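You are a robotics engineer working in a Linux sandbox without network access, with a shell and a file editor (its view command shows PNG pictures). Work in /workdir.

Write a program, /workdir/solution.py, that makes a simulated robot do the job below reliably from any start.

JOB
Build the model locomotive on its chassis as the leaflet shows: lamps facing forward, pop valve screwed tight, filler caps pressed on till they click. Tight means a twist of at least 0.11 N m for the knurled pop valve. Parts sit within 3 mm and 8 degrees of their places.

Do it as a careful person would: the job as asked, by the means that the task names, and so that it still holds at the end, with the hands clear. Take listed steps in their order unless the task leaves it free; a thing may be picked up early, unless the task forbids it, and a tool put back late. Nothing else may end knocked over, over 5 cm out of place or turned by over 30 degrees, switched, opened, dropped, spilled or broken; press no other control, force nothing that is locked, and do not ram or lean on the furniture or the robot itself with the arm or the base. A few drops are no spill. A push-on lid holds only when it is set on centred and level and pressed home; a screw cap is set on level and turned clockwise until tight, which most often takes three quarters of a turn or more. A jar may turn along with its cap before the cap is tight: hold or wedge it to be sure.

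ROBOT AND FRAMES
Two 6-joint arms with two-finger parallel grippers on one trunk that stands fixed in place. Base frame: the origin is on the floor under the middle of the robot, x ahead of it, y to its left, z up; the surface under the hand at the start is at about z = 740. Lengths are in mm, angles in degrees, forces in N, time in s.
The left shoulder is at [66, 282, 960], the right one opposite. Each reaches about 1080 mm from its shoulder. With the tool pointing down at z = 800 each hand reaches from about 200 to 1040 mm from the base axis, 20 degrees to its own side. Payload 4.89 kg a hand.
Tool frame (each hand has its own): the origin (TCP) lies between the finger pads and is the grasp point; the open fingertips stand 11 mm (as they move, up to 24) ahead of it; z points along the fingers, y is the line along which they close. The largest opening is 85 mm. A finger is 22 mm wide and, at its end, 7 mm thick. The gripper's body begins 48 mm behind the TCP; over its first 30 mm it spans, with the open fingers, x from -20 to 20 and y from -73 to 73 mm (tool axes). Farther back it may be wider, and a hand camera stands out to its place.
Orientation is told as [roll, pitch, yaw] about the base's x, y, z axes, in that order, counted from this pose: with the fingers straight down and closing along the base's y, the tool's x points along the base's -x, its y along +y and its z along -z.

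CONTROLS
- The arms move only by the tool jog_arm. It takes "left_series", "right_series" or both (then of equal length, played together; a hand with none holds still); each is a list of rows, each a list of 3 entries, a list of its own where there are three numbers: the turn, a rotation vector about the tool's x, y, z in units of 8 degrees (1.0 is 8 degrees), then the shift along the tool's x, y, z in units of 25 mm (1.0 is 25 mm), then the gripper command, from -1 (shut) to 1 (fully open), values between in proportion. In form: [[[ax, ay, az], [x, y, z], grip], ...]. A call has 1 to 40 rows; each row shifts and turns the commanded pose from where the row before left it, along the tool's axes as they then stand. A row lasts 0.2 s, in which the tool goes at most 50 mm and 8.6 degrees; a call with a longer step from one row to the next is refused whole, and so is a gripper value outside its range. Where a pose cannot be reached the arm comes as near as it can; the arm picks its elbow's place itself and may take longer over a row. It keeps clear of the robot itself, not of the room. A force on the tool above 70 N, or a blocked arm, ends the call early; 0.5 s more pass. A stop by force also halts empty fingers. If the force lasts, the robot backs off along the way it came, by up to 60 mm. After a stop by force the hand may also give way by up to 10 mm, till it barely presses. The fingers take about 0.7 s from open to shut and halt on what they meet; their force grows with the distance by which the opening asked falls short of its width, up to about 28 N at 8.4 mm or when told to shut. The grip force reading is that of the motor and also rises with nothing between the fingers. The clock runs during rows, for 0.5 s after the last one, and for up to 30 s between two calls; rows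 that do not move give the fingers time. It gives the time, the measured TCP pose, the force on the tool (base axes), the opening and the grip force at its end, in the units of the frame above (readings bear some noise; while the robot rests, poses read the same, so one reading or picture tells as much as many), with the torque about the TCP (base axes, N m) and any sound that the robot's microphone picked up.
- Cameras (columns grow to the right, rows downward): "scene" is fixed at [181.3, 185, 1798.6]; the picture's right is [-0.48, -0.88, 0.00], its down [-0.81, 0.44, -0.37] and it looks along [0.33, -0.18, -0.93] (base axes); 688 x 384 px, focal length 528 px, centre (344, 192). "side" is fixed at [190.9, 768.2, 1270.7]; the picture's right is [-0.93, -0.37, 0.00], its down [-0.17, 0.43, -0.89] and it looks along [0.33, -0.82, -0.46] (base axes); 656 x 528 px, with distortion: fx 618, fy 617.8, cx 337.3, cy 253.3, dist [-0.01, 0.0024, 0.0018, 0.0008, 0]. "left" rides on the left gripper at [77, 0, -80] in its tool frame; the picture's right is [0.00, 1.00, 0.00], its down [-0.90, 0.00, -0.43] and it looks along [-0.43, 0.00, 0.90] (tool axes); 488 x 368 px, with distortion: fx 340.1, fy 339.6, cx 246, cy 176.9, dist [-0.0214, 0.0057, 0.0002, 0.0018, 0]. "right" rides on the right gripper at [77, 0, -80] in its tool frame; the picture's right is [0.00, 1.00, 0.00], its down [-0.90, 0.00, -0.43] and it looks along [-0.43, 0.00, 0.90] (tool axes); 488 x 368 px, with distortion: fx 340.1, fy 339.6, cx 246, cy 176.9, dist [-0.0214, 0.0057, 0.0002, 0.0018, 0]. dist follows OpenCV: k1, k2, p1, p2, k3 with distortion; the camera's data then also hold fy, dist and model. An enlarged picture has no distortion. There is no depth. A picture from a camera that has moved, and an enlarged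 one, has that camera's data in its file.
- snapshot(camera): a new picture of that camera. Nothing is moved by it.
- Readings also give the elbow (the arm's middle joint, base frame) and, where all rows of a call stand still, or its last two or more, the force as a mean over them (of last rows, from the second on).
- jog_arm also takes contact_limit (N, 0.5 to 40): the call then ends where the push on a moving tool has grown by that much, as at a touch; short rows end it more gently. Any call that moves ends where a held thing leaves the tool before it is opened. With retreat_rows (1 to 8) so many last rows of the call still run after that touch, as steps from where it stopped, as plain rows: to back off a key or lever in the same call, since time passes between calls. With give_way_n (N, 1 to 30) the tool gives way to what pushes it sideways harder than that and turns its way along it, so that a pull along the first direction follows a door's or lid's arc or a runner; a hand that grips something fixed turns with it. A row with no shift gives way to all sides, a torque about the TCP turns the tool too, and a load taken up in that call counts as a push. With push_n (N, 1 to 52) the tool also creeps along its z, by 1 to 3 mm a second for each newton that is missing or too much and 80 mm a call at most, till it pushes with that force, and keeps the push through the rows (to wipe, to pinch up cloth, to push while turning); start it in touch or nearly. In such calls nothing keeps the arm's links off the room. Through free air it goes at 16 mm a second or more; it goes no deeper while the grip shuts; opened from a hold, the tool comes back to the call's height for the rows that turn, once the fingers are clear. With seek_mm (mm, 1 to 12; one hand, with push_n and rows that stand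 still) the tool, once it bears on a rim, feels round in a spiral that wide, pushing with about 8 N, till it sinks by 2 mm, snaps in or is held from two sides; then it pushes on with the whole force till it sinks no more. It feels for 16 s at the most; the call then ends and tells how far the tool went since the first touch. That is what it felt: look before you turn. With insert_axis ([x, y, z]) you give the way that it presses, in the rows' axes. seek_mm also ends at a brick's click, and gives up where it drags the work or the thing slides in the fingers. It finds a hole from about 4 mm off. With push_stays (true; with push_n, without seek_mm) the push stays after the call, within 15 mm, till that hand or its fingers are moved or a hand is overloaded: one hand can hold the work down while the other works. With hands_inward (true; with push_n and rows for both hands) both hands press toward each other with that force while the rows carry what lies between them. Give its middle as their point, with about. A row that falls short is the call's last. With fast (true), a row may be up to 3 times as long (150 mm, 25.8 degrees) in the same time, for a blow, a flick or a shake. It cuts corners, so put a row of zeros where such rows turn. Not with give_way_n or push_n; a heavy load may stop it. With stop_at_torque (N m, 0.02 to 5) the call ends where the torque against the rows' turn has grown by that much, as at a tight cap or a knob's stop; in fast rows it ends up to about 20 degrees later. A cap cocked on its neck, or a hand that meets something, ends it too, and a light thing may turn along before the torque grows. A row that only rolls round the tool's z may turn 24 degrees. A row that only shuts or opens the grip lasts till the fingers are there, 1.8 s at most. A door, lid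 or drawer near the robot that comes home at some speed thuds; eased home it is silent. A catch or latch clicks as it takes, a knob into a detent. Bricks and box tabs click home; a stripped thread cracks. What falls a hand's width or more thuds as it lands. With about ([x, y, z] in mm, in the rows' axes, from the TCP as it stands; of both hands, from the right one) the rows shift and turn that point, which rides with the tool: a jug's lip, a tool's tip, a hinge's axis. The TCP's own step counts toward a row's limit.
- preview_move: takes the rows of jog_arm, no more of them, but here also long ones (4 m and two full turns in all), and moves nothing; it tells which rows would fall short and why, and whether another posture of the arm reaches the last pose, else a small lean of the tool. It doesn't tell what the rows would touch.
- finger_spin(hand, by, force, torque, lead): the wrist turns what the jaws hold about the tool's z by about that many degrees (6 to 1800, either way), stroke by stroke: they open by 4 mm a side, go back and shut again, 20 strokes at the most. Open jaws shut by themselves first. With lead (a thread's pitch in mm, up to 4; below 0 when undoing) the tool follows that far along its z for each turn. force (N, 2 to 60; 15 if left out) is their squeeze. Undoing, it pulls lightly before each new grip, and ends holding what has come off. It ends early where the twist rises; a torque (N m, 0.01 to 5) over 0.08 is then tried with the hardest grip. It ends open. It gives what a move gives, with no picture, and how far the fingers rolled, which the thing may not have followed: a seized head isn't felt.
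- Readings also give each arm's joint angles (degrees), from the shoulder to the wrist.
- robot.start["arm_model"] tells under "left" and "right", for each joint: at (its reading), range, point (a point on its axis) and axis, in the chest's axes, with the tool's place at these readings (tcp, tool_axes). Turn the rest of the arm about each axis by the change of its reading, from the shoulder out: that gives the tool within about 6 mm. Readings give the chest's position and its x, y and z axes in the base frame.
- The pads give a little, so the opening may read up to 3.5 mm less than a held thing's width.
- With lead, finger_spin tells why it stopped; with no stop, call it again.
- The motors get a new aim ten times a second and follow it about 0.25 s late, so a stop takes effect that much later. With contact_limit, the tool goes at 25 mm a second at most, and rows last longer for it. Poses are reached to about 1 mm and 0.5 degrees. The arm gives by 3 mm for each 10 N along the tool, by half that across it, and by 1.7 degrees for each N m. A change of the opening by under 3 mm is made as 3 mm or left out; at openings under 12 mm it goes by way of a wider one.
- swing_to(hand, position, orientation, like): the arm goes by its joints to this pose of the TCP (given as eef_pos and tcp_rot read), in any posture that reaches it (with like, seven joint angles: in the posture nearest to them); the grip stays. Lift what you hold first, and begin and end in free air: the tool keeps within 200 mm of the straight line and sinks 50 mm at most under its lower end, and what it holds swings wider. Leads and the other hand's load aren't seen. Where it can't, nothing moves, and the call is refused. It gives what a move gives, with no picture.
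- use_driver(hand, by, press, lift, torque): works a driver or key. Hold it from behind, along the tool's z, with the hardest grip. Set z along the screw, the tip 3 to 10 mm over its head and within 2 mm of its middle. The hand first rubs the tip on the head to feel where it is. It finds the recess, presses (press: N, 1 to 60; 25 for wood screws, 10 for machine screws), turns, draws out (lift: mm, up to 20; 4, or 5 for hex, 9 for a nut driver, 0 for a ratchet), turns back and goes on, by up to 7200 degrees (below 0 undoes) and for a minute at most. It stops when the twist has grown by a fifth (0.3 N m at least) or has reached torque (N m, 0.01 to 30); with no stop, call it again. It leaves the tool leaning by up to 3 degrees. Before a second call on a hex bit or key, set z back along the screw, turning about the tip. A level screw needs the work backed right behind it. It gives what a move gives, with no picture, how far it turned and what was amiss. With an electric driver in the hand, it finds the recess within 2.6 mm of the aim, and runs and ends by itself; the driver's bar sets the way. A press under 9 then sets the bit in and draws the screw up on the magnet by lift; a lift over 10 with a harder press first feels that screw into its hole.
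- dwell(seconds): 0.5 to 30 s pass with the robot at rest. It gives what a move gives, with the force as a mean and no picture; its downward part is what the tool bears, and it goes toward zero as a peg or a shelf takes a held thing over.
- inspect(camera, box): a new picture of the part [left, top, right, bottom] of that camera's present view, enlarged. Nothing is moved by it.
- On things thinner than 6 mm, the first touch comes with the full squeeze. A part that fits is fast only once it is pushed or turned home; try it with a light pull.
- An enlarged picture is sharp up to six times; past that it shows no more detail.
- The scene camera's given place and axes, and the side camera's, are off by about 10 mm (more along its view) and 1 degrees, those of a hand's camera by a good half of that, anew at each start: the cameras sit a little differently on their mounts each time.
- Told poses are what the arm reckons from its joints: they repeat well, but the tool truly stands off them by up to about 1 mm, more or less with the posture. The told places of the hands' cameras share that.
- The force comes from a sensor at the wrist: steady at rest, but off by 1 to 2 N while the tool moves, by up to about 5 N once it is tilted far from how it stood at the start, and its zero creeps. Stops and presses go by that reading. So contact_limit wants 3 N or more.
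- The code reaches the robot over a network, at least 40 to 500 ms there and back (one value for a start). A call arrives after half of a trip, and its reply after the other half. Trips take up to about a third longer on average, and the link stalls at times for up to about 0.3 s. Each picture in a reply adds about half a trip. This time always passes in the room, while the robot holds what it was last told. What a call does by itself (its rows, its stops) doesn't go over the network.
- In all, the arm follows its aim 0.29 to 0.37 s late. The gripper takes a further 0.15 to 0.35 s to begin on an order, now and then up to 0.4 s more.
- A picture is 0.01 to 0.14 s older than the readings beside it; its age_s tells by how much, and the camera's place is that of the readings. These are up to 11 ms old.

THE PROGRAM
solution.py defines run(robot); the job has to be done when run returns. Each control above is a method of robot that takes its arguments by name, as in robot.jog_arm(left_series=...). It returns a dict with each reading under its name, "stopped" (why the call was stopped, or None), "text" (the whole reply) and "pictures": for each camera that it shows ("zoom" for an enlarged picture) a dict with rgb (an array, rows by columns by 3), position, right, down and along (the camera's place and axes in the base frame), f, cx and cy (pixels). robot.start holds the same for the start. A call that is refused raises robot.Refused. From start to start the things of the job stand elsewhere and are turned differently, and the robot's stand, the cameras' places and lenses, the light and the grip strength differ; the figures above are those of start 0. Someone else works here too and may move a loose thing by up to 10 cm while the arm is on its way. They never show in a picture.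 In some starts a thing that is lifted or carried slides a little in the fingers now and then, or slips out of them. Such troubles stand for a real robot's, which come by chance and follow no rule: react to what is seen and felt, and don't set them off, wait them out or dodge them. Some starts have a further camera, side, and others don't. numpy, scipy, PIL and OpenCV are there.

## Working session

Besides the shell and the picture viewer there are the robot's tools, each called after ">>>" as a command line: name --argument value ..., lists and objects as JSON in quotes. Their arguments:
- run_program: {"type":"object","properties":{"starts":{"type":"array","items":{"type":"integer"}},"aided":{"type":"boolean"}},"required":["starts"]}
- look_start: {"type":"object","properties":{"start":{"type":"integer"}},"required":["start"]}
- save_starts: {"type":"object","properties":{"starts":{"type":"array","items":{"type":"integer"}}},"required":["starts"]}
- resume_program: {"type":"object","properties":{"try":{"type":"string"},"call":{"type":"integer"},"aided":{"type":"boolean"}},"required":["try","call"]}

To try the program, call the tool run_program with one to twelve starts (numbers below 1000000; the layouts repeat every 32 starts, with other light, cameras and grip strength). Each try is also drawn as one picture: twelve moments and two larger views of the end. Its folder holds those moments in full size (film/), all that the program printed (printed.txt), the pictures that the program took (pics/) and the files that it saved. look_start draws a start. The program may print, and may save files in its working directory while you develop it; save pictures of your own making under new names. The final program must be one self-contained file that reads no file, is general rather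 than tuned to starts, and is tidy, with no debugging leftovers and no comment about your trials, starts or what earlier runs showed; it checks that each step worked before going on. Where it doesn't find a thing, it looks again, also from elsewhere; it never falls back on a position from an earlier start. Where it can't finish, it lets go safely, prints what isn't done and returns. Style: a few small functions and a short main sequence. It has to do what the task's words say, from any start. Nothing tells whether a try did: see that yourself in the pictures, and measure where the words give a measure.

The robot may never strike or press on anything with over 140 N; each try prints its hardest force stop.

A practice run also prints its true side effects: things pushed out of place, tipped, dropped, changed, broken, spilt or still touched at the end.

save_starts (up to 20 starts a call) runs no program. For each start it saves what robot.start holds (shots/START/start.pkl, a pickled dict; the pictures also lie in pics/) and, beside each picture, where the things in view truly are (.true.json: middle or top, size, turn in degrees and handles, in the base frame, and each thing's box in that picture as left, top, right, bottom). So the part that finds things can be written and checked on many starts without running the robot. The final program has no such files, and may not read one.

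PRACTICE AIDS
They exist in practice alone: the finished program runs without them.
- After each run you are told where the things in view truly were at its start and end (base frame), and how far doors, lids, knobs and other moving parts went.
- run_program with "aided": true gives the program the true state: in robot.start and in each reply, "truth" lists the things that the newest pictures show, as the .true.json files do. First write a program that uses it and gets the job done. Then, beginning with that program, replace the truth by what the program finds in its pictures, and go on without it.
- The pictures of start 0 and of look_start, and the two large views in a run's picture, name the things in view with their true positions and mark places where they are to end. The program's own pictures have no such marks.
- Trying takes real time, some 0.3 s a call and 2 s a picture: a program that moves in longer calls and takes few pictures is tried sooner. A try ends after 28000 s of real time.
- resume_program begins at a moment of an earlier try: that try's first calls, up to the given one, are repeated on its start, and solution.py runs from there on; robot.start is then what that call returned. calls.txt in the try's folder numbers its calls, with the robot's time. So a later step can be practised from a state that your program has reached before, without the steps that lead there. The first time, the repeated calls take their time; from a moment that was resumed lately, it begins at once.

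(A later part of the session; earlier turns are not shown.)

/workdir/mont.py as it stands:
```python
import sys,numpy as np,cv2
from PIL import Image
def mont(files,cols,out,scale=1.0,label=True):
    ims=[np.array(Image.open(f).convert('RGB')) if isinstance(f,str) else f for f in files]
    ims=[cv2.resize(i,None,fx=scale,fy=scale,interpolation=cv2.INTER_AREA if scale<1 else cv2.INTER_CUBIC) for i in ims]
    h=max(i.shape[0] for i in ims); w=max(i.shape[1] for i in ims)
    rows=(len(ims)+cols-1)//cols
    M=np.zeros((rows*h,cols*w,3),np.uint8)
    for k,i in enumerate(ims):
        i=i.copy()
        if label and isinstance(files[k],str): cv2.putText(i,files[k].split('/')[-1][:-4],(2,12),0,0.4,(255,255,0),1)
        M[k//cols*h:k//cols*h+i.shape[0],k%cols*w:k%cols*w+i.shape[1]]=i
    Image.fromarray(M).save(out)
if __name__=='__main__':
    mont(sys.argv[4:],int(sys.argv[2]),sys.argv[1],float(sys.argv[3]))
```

```bash
cd /workdir; ls; wc -l src/*.py; cat build.py; cat devhooks.py; cat core.py; cat L
```

```text
L
__pycache__
build.py
core.py
dev.py
devhooks.py
exp1.py
exp2.py
exp3.py
lab.py
m2.py
m3.py
m4.py
m5.py
m_ch.py
mock.py
mont.py
pics
runs
shots
solution.py
src
start0
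t1.py
t10.py
t11.py
t12.py
t13.py
t2.py
t3.py
t4.py
t5.py
t6.py
t7.py
t8.py
t9.py
tri.py
truth.py
v
    8 src/00_head.py
  219 src/10_geometry.py
  113 src/20_things.py
   75 src/25_kit.py
  110 src/30_vision.py
  165 src/35_colours.py
   89 src/40_kinematics.py
   96 src/50_hand.py
  163 src/60_moving.py
   76 src/70_looking.py
   51 src/72_finding.py
  152 src/80_gripping.py
   27 src/85_handling.py
 1344 total
"""python3 build.py [extra dev files...] : joins src/*.py into solution.py; with extras it is a dev build that logs"""
import sys,glob,re
def core(): return "\n\n".join(open(f).read() for f in sorted(glob.glob('/workdir/src/*.py')))
if __name__=='__main__':
    s=core()
    if len(sys.argv)>1:
        s+="\n\n"+open('/workdir/devhooks.py').read()+"".join("\n\n"+open(f).read() for f in sys.argv[1:] if f!='dev')
    else:
        s=re.sub(r'^ *LOG\(.*\n','',s,flags=re.M)
        assert 'LOG' not in s
    compile(s,'solution.py','exec')
    open('/workdir/solution.py','w').write(s); print(len(s.splitlines()),'lines')
import builtins, time, pickle, os, traceback
_LOG = None; _T0 = time.time(); _NOW = [0.0, 0]; SAVED = []
np.set_printoptions(precision=2, suppress=True, linewidth=200)
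def LOG(*a):
    global _LOG
    if _LOG is None: _LOG = open(os.environ.get("DEVLOG", "log.txt"), "w")
    a = [round(float(x), 2) if isinstance(x, (float, np.floating)) else x for x in a]
    builtins.print("[%4.0f %4.0f #%d]" % (time.time() - _T0, _NOW[0], _NOW[1]), *a, file=_LOG, flush=True)
def P6(T): return np.r_[T[:3, 3], turn_vector(T)].round(2)
class Spy:
    """passes calls on, counts them and logs stops and sounds"""
    def __init__(s, robot): s._r = robot; s.start = robot.start; s.Refused = robot.Refused; s.last = robot.start
    def __getattr__(s, name):
        f = getattr(s._r, name)
        def call(**k):
            r = f(**k); _NOW[1] += 1; s.last = r
            if 'time_s' in r: _NOW[0] = r['time_s']
            extra = {n: v for n, v in r.items() if not n.startswith(('left', 'right', 'chest')) and n not in ('text', 'pictures', 'time_s', 'truth') and v}
            if extra or name == 'finger_spin' or 'seek_mm' in k or 'out of reach' in r['text'] or 'fall short' in r['text']:
                LOG('   <', name, {n: v for n, v in k.items() if 'series' not in n}, extra, '|', ' / '.join(l for l in r['text'].splitlines() if not l.startswith(('left_', 'right_', 'chest', 'time_s', 'left joints', 'right joints')))[:330])
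            return r
        return call
_view = Hand.view_of
def _saved_view(self, *a):
    v = _view(self, *a); v.index = len(SAVED); v.call = _NOW[1]
    SAVED.append(dict(call=_NOW[1], side=self.side, rgb=v.rgb, f=v.f, cx=v.middle[0], cy=v.middle[1], camera=v.camera, tool=self.pose, opening=self.opening,
                      truth=self.robot.last.get('truth'), known=[(getattr(t.shape, 'name', ''), t.pose.copy()) for t in (BENCH[0].loose + list(BENCH[0].built.values()))] if BENCH else None,
                      frame=BENCH[0].frame.copy() if BENCH else None))
    return v
Hand.view_of = _saved_view
BENCH = []
_init = Bench.__init__
def _binit(self, robot): _init(self, robot); BENCH[:] = [self]
Bench.__init__ = _binit
def dump(): pickle.dump(SAVED, open('views.pkl', 'wb'))
def overlay(view, things, scale=1, others=()):
    im = cv2.resize(view.rgb, None, fx=scale, fy=scale, interpolation=cv2.INTER_CUBIC)
    for t in things:
        e = visible_edges(t.shape, t.pose, view, [o for o in others if o is not t])
        for u in view.project(apply(t.pose, e[:, :3])): cv2.circle(im, tuple(np.round((u + .5) * scale - .5).astype(int)), 0 if scale < 2 else 1, (0, 255, 255), -1)
    return im
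import build,os
os.environ.setdefault('DEVLOG','/dev/stdout')
exec(build.core()+"\n\n"+open('/workdir/devhooks.py').read())
from mont import mont
def load_views(run):
    out=[]
    for d in pickle.load(open(f'/workdir/runs/{run}/views.pkl','rb')):
        v=View(d,d['camera'],[Thing(finger_shape(round(d['opening'])),d['tool'])]); v.d=d; out.append(v)
    return out
#!/bin/bash
# L [run-prefix] : prints the log of the (last) run
d=$(ls -d /workdir/runs/$1* | tail -1); sed "s/np.float64//g; s/  */ /g; s/\([0-9]\.[0-9][0-9]\)[0-9]*/\1/g; s/^\[ *\([0-9]*\) [0-9]* #\([0-9]*\)\]/\1#\2/; s/\[ /[/g" $d/log.txt | grep -v "changed by as much" | cut -c1-${W:-240}
```

```bash
cd /workdir; cat src/00_head.py src/10_geometry.py src/20_things.py src/25_kit.py
```

```text
from dataclasses import dataclass, field
from functools import lru_cache

import cv2
import numpy as np
from scipy.optimize import least_squares
from scipy.spatial import ConvexHull, cKDTree
from scipy.spatial.transform import Rotation
# ---------------------------------------------------------------- poses

X, Y, Z = np.eye(3)
DOWN = np.diag([-1.0, 1.0, -1.0])       # tool axes with the fingers straight down


def unit(v):
    v = np.asarray(v, float)
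    return v / np.maximum(np.linalg.norm(v, axis=-1, keepdims=True), 1e-12)


def turn(axis, degrees):
    return cv2.Rodrigues(unit(axis) * np.radians(degrees))[0]


def turn_vector(rotation):
    """Rotation vector in degrees."""
    return Rotation.from_matrix(rotation[:3, :3]).as_rotvec(degrees=True)


def pose(position=(0, 0, 0), rotation=np.eye(3)):
    T = np.eye(4)
    T[:3, :3], T[:3, 3] = rotation, position
    return T


def poses(positions, rotations):
    T = np.tile(np.eye(4), (len(rotations), 1, 1))
    T[:, :3, :3], T[:, :3, 3] = rotations, positions
    return T


def inverse(T):
    return pose(-T[:3, :3].T @ T[:3, 3], T[:3, :3].T)


def apply(T, points):
    return np.asarray(points, float) @ T[:3, :3].T + T[:3, 3]


def shifted(T, offset):
    return pose(T[:3, 3] + offset, T[:3, :3])


def advanced(T, way):
    """T moved along its own z."""
    return shifted(T, way * T[:3, 2])


def nudged(T, step, pivot):
    """T shifted by step[:3] (mm) and turned by step[3:] (degrees) about a point."""
    R = cv2.Rodrigues(np.radians(step[3:6]))[0]
    return pose(pivot + step[:3] - R @ pivot, R) @ T


def angle_between(a, b):
    return np.degrees(np.arccos(np.clip(np.sum(unit(a) * unit(b), -1), -1, 1)))


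def aligning(a, b):
    """The least rotation that takes direction a to direction b."""
    axis = np.cross(a, b)
    if np.linalg.norm(axis) < 1e-9:
        axis = np.cross(a, X if abs(unit(a)[0]) < 0.9 else Y)
    return turn(axis, angle_between(a, b))


def spaced(low, high, step, least=1):
    """Middles of equal intervals of about the given length."""
    count = max(least, int(abs(high - low) / step + 0.37))
    return low + (np.arange(count) + 0.5) * (high - low) / count


def grid(*values):
    return np.stack(np.meshgrid(*values, indexing="ij"), -1).reshape(-1, len(values))


# ---------------------------------------------------------------- shapes

@dataclass
class Piece:
    """A convex solid, or a mere marking if it has no planes."""
    edges: np.ndarray                   # point, tangent
    planes: np.ndarray = None           # normal, offset
    skin: np.ndarray = None             # point, normal
    colour: int = 0
    cone: np.ndarray = None             # both ends of the axis, both radii


def line(a, b, step=2.0):
    a, b = np.array(a, float), np.array(b, float)
    points = a + np.outer(spaced(0, 1, step / np.linalg.norm(b - a), 2), b - a)
    return np.hstack([points, np.tile(unit(b - a), (len(points), 1))])


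def spokes(axis, count):
    angles = (np.arange(count) + 0.5) * 2 * np.pi / count
    u = np.roll(axis, 1)
    return np.outer(np.cos(angles), u) + np.outer(np.sin(angles), np.cross(axis, u))


def ring(centre, axis, radius):
    out = spokes(axis, max(10, int(radius * 3.1)))
    return [Piece(np.hstack([centre + radius * out, np.cross(axis, out)]))]


def box(colour, *spans):
    low, high = np.array(spans, float).T
    edges, skin = [], [np.c_[grid(*spans), unit(grid(*[(-1, 1)] * 3))]]
    step = max(2.5, (high - low).max() / 60)
    for k in range(3):
        for a in grid(*[spans[i] if i != k else [low[k]] for i in range(3)]):
            edges.append(line(a, a + (high - low) * np.eye(3)[k]))
        for side, sign in ((low, -1), (high, 1)):
            face = grid(*[spaced(*spans[i], step) if i != k else [side[k]] for i in range(3)])
            skin.append(np.hstack([face, np.tile(sign * np.eye(3)[k], (len(face), 1))]))
    planes = np.vstack([np.c_[np.eye(3), high], np.c_[-np.eye(3), -low]])
    return [Piece(np.vstack(edges), planes, np.vstack(skin), colour)]


def turned(colour, origin, axis, *profile, smooth=False):
    """A solid of revolution; the profile lists (way along the axis, radius)."""
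    pieces = []
    for (s0, r0), (s1, r1) in zip(profile, profile[1:]):
        if s0 == s1:
            continue
        a, b = origin + s0 * axis, origin + s1 * axis
        slope = (r0 - r1) / (s1 - s0)
        out = spokes(axis, 16)
        normals = unit(out + slope * axis)
        planes = np.vstack([np.c_[normals, np.sum(normals * (a + 0.98 * r0 * out), 1)],
                            np.r_[axis, axis @ b], np.r_[-axis, -axis @ a]])
        skin = []
        for t in spaced(0, 1, 2.5 / np.hypot(s1 - s0, r1 - r0)):
            r = r0 + t * (r1 - r0)
            out = spokes(axis, max(6, int(r * 2.51)))
            skin.append(np.c_[a + t * (b - a) + r * out, unit(out + slope * axis)])
        for end, radius, sign in ((a, r0, -1), (b, r1, 1)):
            for r in spaced(0, radius, 2.5):
                out = spokes(axis, max(3, int(r * 2.51)))
                skin.append(np.c_[end + r * out, np.tile(sign * axis, (len(out), 1))])
        rims = [ring(a, axis, r0)[0].edges, ring(b, axis, r1)[0].edges]
        edges = np.zeros((0, 6)) if smooth else np.vstack(rims)
        pieces.append(Piece(edges, planes, np.vstack(skin), colour, np.r_[a, b, r0, r1]))
    return pieces


class Shape:
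    """A rigid thing put together from pieces, in its own frame."""

    def __init__(self, pieces):
        solids = [p for p in pieces if p.planes is not None]
        self.planes = np.vstack([p.planes for p in solids])
        self.first_plane = np.cumsum([0] + [len(p.planes) for p in solids])[:-1]
        self.colours = np.array([p.colour for p in solids])
        self.cones = [p.cone for p in solids if p.cone is not None]
        edges = np.vstack([p.edges for p in pieces])
        edges = edges[np.sort(np.unique(edges.round(5), axis=0, return_index=True)[1])]
        self.edges = edges[self.distance(edges[:, :3]) > -0.1]
        skin = np.vstack([np.c_[p.skin, np.full(len(p.skin), p.colour)] for p in solids])
        self.skin = skin[self.distance(skin[:, :3] + 0.3 * skin[:, 3:6]) > 0]
        self.cloud = np.vstack([self.skin[:, :3], self.edges[:, :3]])
        self.centre, self.half = (self.cloud.min(0) + self.cloud.max(0)) / 2, np.ptp(self.cloud, axis=0) / 2
        self.radius = np.linalg.norm(self.cloud - self.centre, axis=1).max()
        self.hull = self.cloud[ConvexHull(self.cloud).vertices]

    def distance(self, points):
        """Distance from the surface, never too large; negative inside."""
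        return np.min([(planes[:, :3] @ points.T - planes[:, 3:]).max(0)
                       for planes in np.split(self.planes, self.first_plane[1:])], axis=0)

    def depths(self, eye, rays):
        """How far each ray runs from the eye before it enters each of the solids."""
        rate = rays @ self.planes[:, :3].T
        rate[np.abs(rate) < 1e-9] = 1e-9
        reach = (self.planes[:, 3] - 0.03 - self.planes[:, :3] @ eye) / rate
        enter = np.maximum.reduceat(np.where(rate < 0, reach, 0), self.first_plane, axis=1)
        leave = np.minimum.reduceat(np.where(rate > 0, reach, 1e9), self.first_plane, axis=1)
        return np.where(enter < leave, enter, np.inf)

    def outline(self, eye):
        """Points and tangents of all edges, the rounded contours among them, as seen from the eye."""
        found = [self.edges]
        for cone in self.cones:
            a, b, (r0, r1) = cone[:3], cone[3:6], cone[6:]
            length = np.linalg.norm(b - a)
            axis = (b - a) / length
            along = (eye - a) @ axis
            across = eye - a - along * axis
            cos = (r0 + (r1 - r0) * along / length) / max(np.linalg.norm(across), 1e-6)
            if abs(cos) < 1:
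                u = unit(across)
                for sign in (-1, 1):
                    out = cos * u + sign * np.sqrt(1 - cos ** 2) * np.cross(axis, u)
                    found.append(line(a + r0 * out, b + r1 * out, 1.5))
        return np.vstack(found)


@dataclass(eq=False)
class Thing:
    shape: Shape
    pose: np.ndarray

    @property
    def centre(self):
        return apply(self.pose, self.shape.centre)

    def distance(self, points):
        return self.shape.distance(apply(inverse(self.pose), points))

    def hits(self, eye, rays):
        """The depth at which each ray meets the thing, and the colour there."""
        depths, colours = np.full(len(rays), np.inf), np.zeros(len(rays), int)
        offset = self.centre - eye
        near = offset @ offset - np.maximum(rays @ offset, 0) ** 2 < self.shape.radius ** 2
        if near.any():
            each = self.shape.depths(apply(inverse(self.pose), eye), rays[near] @ self.pose[:3, :3])
            depths[near], colours[near] = each.min(1), self.shape.colours[each.argmin(1)]
        return depths, colours
# ---------------------------------------------------------------- the kit
# The locomotive's frame: origin on the deck between the side tanks, x forward, z up.

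GREEN, RED, BRASS, COPPER, WHITE, BLACK, SLATE, STEEL, WOOD, MAT, MOTLEY = range(11)
O = np.zeros(3)
MAT_TOP, TABLE_TOP = -72.0, -81.0
MAT_SPANS = (-358, 358), (-191, 98)
TABLE_SPANS = (-548, 548), (-229, 314)


def at(x=0.0, y=0.0, z=0.0):
    return np.array([x, y, z], float)


def stub(colour, origin, foot, top, radius):
    return turned(colour, origin, Z, (foot, radius), (top - 1, radius), (top, radius - 1))


def chassis_pieces():
    pegs = [(91, 0), (71, 0), (42, 0), (-32, 0), (-83, 0)]
    pegs += [(x, side * y) for side in (-1, 1) for x, y in ((32, 39), (-32, 39), (-60, 36), (-111, 26))]
    pieces = box(BLACK, (-123.9, 102.1), (-52.9, 52.9), (-3.5, 0)) + box(RED, (102.1, 121.9), (-52.9, 52.9), (-25.7, 0))
    for x, y in pegs:
        pieces += turned(STEEL, at(x, y), Z, (0, 2.4), (7, 2.4), (8, 1.9), smooth=True) + ring(at(x, y, 8), Z, 1.9)
    for side in (-1, 1):
        pieces += box(STEEL, (108.3, 113.7), (side * 41 - 2.7, side * 41 + 2.7), (0, 8.8))
        pieces += ring(at(122, side * 32, -13.6), X, 4.1)
    return pieces


def tank_pieces():
    return box(GREEN, (-47.8, 47.8), (-11.8, 11.8), (0, 29.8)) + stub(BRASS, O, 29.8, 36, 4.5)


def boiler_pieces():
    ends = [-54.8, -51.5, -48.5, -6.5, -3.5, 48.5, 51.5, 54.8]
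    pieces = box(BLACK, (-47.8, 47.8), (-12.4, 12.4), (0, 11.5))
    for k, (a, b) in enumerate(zip(ends, ends[1:])):
        pieces += turned(BRASS if k % 2 else GREEN, at(z=34), X, (a, 23.9), (b, 23.9))
    return (pieces + turned(GREEN, at(22), Z, (50, 13.8), (58.8, 13.8)) + stub(COPPER, at(22), 58.8, 72, 6.9)
            + turned(BRASS, at(-27), Z, (52, 8.8), (58.9, 8.8)) + stub(BRASS, at(-27), 58.9, 68, 4))


def smokebox_pieces():
    return (turned(BLACK, at(z=34), X, (-19.8, 27), (-2, 27), (19.8, 27)) + ring(at(20, 0, 34), X, 10)
            + box(BLACK, (-17.9, 17.9), (-14.8, 14.8), (0, 8.8))
            + turned(BLACK, O, Z, (54, 11.7), (61.7, 11.7)) + stub(COPPER, O, 61.7, 74, 5.4))


def chimney_pieces():
    return (turned(BLACK, O, Z, (0, 12), (4.5, 9.1), (36, 8.5)) + turned(BLACK, O, Z, (45, 5.9), (46.1, 5.9))
            + turned(COPPER, O, Z, (36, 8.5), (41, 11.5), (46, 9.5)))


def dome_pieces():
    crown = [(17 + 14 * np.sin(a), 14 * np.cos(a)) for a in np.radians([0, 15, 30, 45, 60, 75, 88])]
    return turned(BRASS, O, Z, (0, 14), (14, 14)) + turned(BRASS, O, Z, (14, 14), *crown, smooth=True)


def valve_pieces():
    return (turned(BRASS, O, Z, (0, 9.9), (10.7, 9.9)) + ring(O, Z, 4.2) + ring(at(z=27.8), Z, 7.1)
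            + turned(BRASS, O, Z, (10.7, 6.1), (14.6, 4.3), (22.2, 4.5), (27.8, 7.1), smooth=True))


def door_pieces():
    return (turned(BRASS, O, Z, (-20, 8.5), (-19, 9.5), (0, 9.5)) + turned(SLATE, O, Z, (0, 23.9), (4.1, 23.9))
            + turned(SLATE, O, Z, (4.1, 23.9), (7.2, 15), (8.6, 6.5), smooth=True)
            + turned(STEEL, O, Z, (8.6, 6.5), (18.7, 6.5)))


def gas_pieces():
    return turned(RED, O, Z, (0, 11), (9, 11), (36, 11), (39, 9)) + turned(BRASS, O, Z, (39, 3.5), (45, 3.5))


def cab_pieces(depth, height, middle):
    pieces = (box(GREEN, (-depth, depth), (-48.9, 48.9), (0, height))
              + box(GREEN, (middle - 1.4, middle + 1.4), (-48.9, 48.9), (height, 84))
              + box(GREEN, (middle - 3.8, middle + 3.8), (-48.9, 48.9), (84, 89.8)) + stub(STEEL, at(middle), 89.8, 97, 2.5))
    for face, y, radius in grid([-1.5, 1.5], [-30.3, 30.3], [9.2, 11.1]):
        pieces += ring(at(middle + face, y, 66), X, radius)
    return pieces


def roof_pieces():
    pieces = box(SLATE, (-33.8, 33.8), (-52.2, 52.2), (0, 3.6)) + box(SLATE, (-10.8, 10.8), (-14.8, 14.8), (3.6, 15.9))
    for side in (-1, 1):
        pieces += ring(at(22 * side, 0, 3.7), Z, 3.7)
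    return pieces


def buffer_pieces():
    return (turned(STEEL, O, Z, (-17.1, 3), (-16.1, 3.9), (0, 3.9)) + turned(RED, O, Z, (0, 6.9), (14, 6.9))
            + turned(STEEL, O, Z, (14, 10.9), (16.6, 10.9)))


def lamp_pieces():
    return (box(WHITE, (-7.9, 7.9), (-7.9, 7.9), (0, 19.9)) + turned(WHITE, O, Z, (19.9, 3.8), (24, 3.8))
            + turned(BRASS, at(z=11), X, (7.9, 5.9), (10, 5.9)))


def cap_pieces():
    return turned(BRASS, O, Z, (0, 8), (6, 8), (10.5, 8), (13, 5.1))


def surroundings():
    """What stands fixed round the chassis, in the locomotive's frame."""
    blocks = [(WOOD, (205.5, 227.5), (-66.5, -34.5), (MAT_TOP, -28)), (WOOD, (173, 193), (-177.5, -97.5), (MAT_TOP, -40)),
              (WOOD, (281.5, 333.5), (-141, -134), (MAT_TOP, -64)), (WOOD, (281.5, 333.5), (-87, -80), (MAT_TOP, -64)),
              (MOTLEY, (-141, 141), (-57, 57), (MAT_TOP, -58)), (MOTLEY, (-124, 102), (-52, 52), (-58, -3.5)),
              (MOTLEY, (-141, -124), (-53, 53), (-25, -0.5)), (MAT, *MAT_SPANS, (TABLE_TOP, MAT_TOP)),
              (WOOD, *TABLE_SPANS, (-120, TABLE_TOP)), (MOTLEY, (-1200, 1200), (316, 400), (-120, 900))]
    leaflet = Thing(Shape(box(MOTLEY, (-214, 214), (-1, 180), (0, 319))), pose(at(0, 121, TABLE_TOP + 2), turn(X, -32.6)))
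    return [Thing(Shape(box(*block)), pose()) for block in blocks] + [leaflet]
class Kind(Shape):
    """A kind of part. It goes on along its own -z by `depth`, and looks the same `turns` times round that axis.

    A pinch names the axis that the fingers close along and the spans of the faces that they meet."""

    def __init__(self, name, pieces, turns, depth, pinches):
        super().__init__(pieces)
        self.name, self.depth, self.pinches = name, depth, pinches
        self.twins = np.array([pose(O, turn(Z, 360 * k / turns)) for k in range(turns)])
        points = grid(*[spaced(middle - half, middle + half, half / 14) for middle, half in zip(self.centre, self.half)])
        inside = self.distance(points) < 0
        self.balance, self.weight = points[inside].mean(0), inside.mean() * np.prod(2 * self.half) * 2.5e-5
        self.rests = self.resting_poses()

    def resting_poses(self):
        """The ways that the part can lie on level ground, with its centre over the origin."""
        def heights(ups):
            return ((self.balance - self.hull) @ ups.T).max(0)

        ups, found = -ConvexHull(self.hull).equations[:, :3], []
        if len(self.twins) == ROUND:
            ups = np.c_[np.hypot(ups[:, 0], ups[:, 1]), 0 * ups[:, 1], ups[:, 2]]
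        for up in ups[np.argsort(heights(ups))]:
            if all(angle_between(self.twins[:, :3, :3] @ up, rest[2, :3]).min() > 25 for rest in found):
                R = aligning(up, Z)
                if heights(unit(Z + 0.2 * spokes(Z, 12)) @ R).min() > heights(up) - 0.06:
                    found.append(pose(-(R @ self.centre) * [1, 1, 0] - (self.hull @ up).min() * Z, R))
        return np.array(found)


def across(radius, low, high):
    return Y, (0, 0), (-radius, radius), (low, high)


ROUND = 24
CHASSIS = Shape(chassis_pieces())
TANK = Kind("side tank", tank_pieces(), 2, 8, [(Y, (-36, 36), (-11.8, 11.8), (0, 29.8))])
CAP = Kind("filler cap", cap_pieces(), ROUND, 6, [across(8, 0, 10.5)])
BOILER = Kind("boiler", boiler_pieces(), 1, 8, [(Y, (-45, 45), (-23.9, 23.9), (34, 34)),
                                                (X, (-31, 28.9), (0, 0), (59, 67))])
SMOKEBOX = Kind("smokebox", smokebox_pieces(), 1, 8, [(Y, (-19.8, 19.8), (-27, 27), (34, 34)),
                                                      (X, (-19.8, 19.8), (-18, 18), (16, 54))])
CHIMNEY = Kind("chimney", chimney_pieces(), ROUND, 12, [across(8.8, 5, 36), across(11.5, 40, 42)])
DOME = Kind("dome", dome_pieces(), ROUND, 13, [across(14, 0, 17)])
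VALVE = Kind("pop valve", valve_pieces(), ROUND, 9, [across(9.9, 0, 10.7), across(7.1, 26.3, 27.8)])
DOOR = Kind("smokebox door", door_pieces(), ROUND, 20, [across(6.5, 8.6, 18.7), across(23.9, 0, 4.1), across(9.5, -19, 0)])
GAS = Kind("gas tank", gas_pieces(), ROUND, 8, [across(11, 0, 36)])
BUNKER = Kind("coal bunker", cab_pieces(10.7, 35, 7.2), 1, 8, [(X, (3.4, 11), (-36, 36), (84, 89.8))])
FRONT = Kind("cab front", cab_pieces(7.8, 9, 0), 2, 8, [(X, (-3.8, 3.8), (-36, 36), (84, 89.8))])
ROOF = Kind("cab roof", roof_pieces(), 2, 7, [(X, (-10.8, 10.8), (-14.8, 14.8), (3.6, 16)),
                                              (Y, (-10.8, 10.8), (-14.8, 14.8), (3.6, 16)),
                                              (X, (-33.8, 33.8), (-40, 40), (0, 3.6))])
BUFFER = Kind("buffer", buffer_pieces(), ROUND, 17, [across(6.9, 0, 14), across(10.9, 14, 16.6)])
LAMP = Kind("lamp", lamp_pieces(), 1, 9, [(Y, (-7.9, 7.9), (-7.9, 7.9), (0, 19.9)), (X, (-7.9, 10), (-4.5, 4.5), (6, 16))])


@dataclass(eq=False)
class Step:
    """A part's place in the locomotive's frame, and the step whose part carries it."""
    kind: Kind
    place: np.ndarray
    host: "Step" = None


def leaflet_steps():
    forward = turn(Y, 90)
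    tanks = [Step(TANK, pose(at(0, y))) for y in (39, -39)]
    caps = [Step(CAP, shifted(tank.place, 29.8 * Z), tank) for tank in tanks]
    boiler, smokebox, front = Step(BOILER, pose(at(5))), Step(SMOKEBOX, pose(at(81))), Step(FRONT, pose(at(-60)))
    return [*tanks, *caps, boiler, smokebox,
            Step(CHIMNEY, pose(at(81, 0, 61.8)), smokebox), Step(DOME, pose(at(27, 0, 58.9)), boiler),
            Step(VALVE, pose(at(-22, 0, 58.9)), boiler), Step(DOOR, pose(at(101, 0, 34), forward), smokebox),
            Step(GAS, pose(at(-83))), Step(BUNKER, pose(at(-111))), front, Step(ROOF, pose(at(-82, 0, 90))),
            *[Step(BUFFER, pose(at(122, y, -13.6), forward)) for y in (32, -32)],
            *[Step(LAMP, pose(at(111, y))) for y in (41, -41)]]
```

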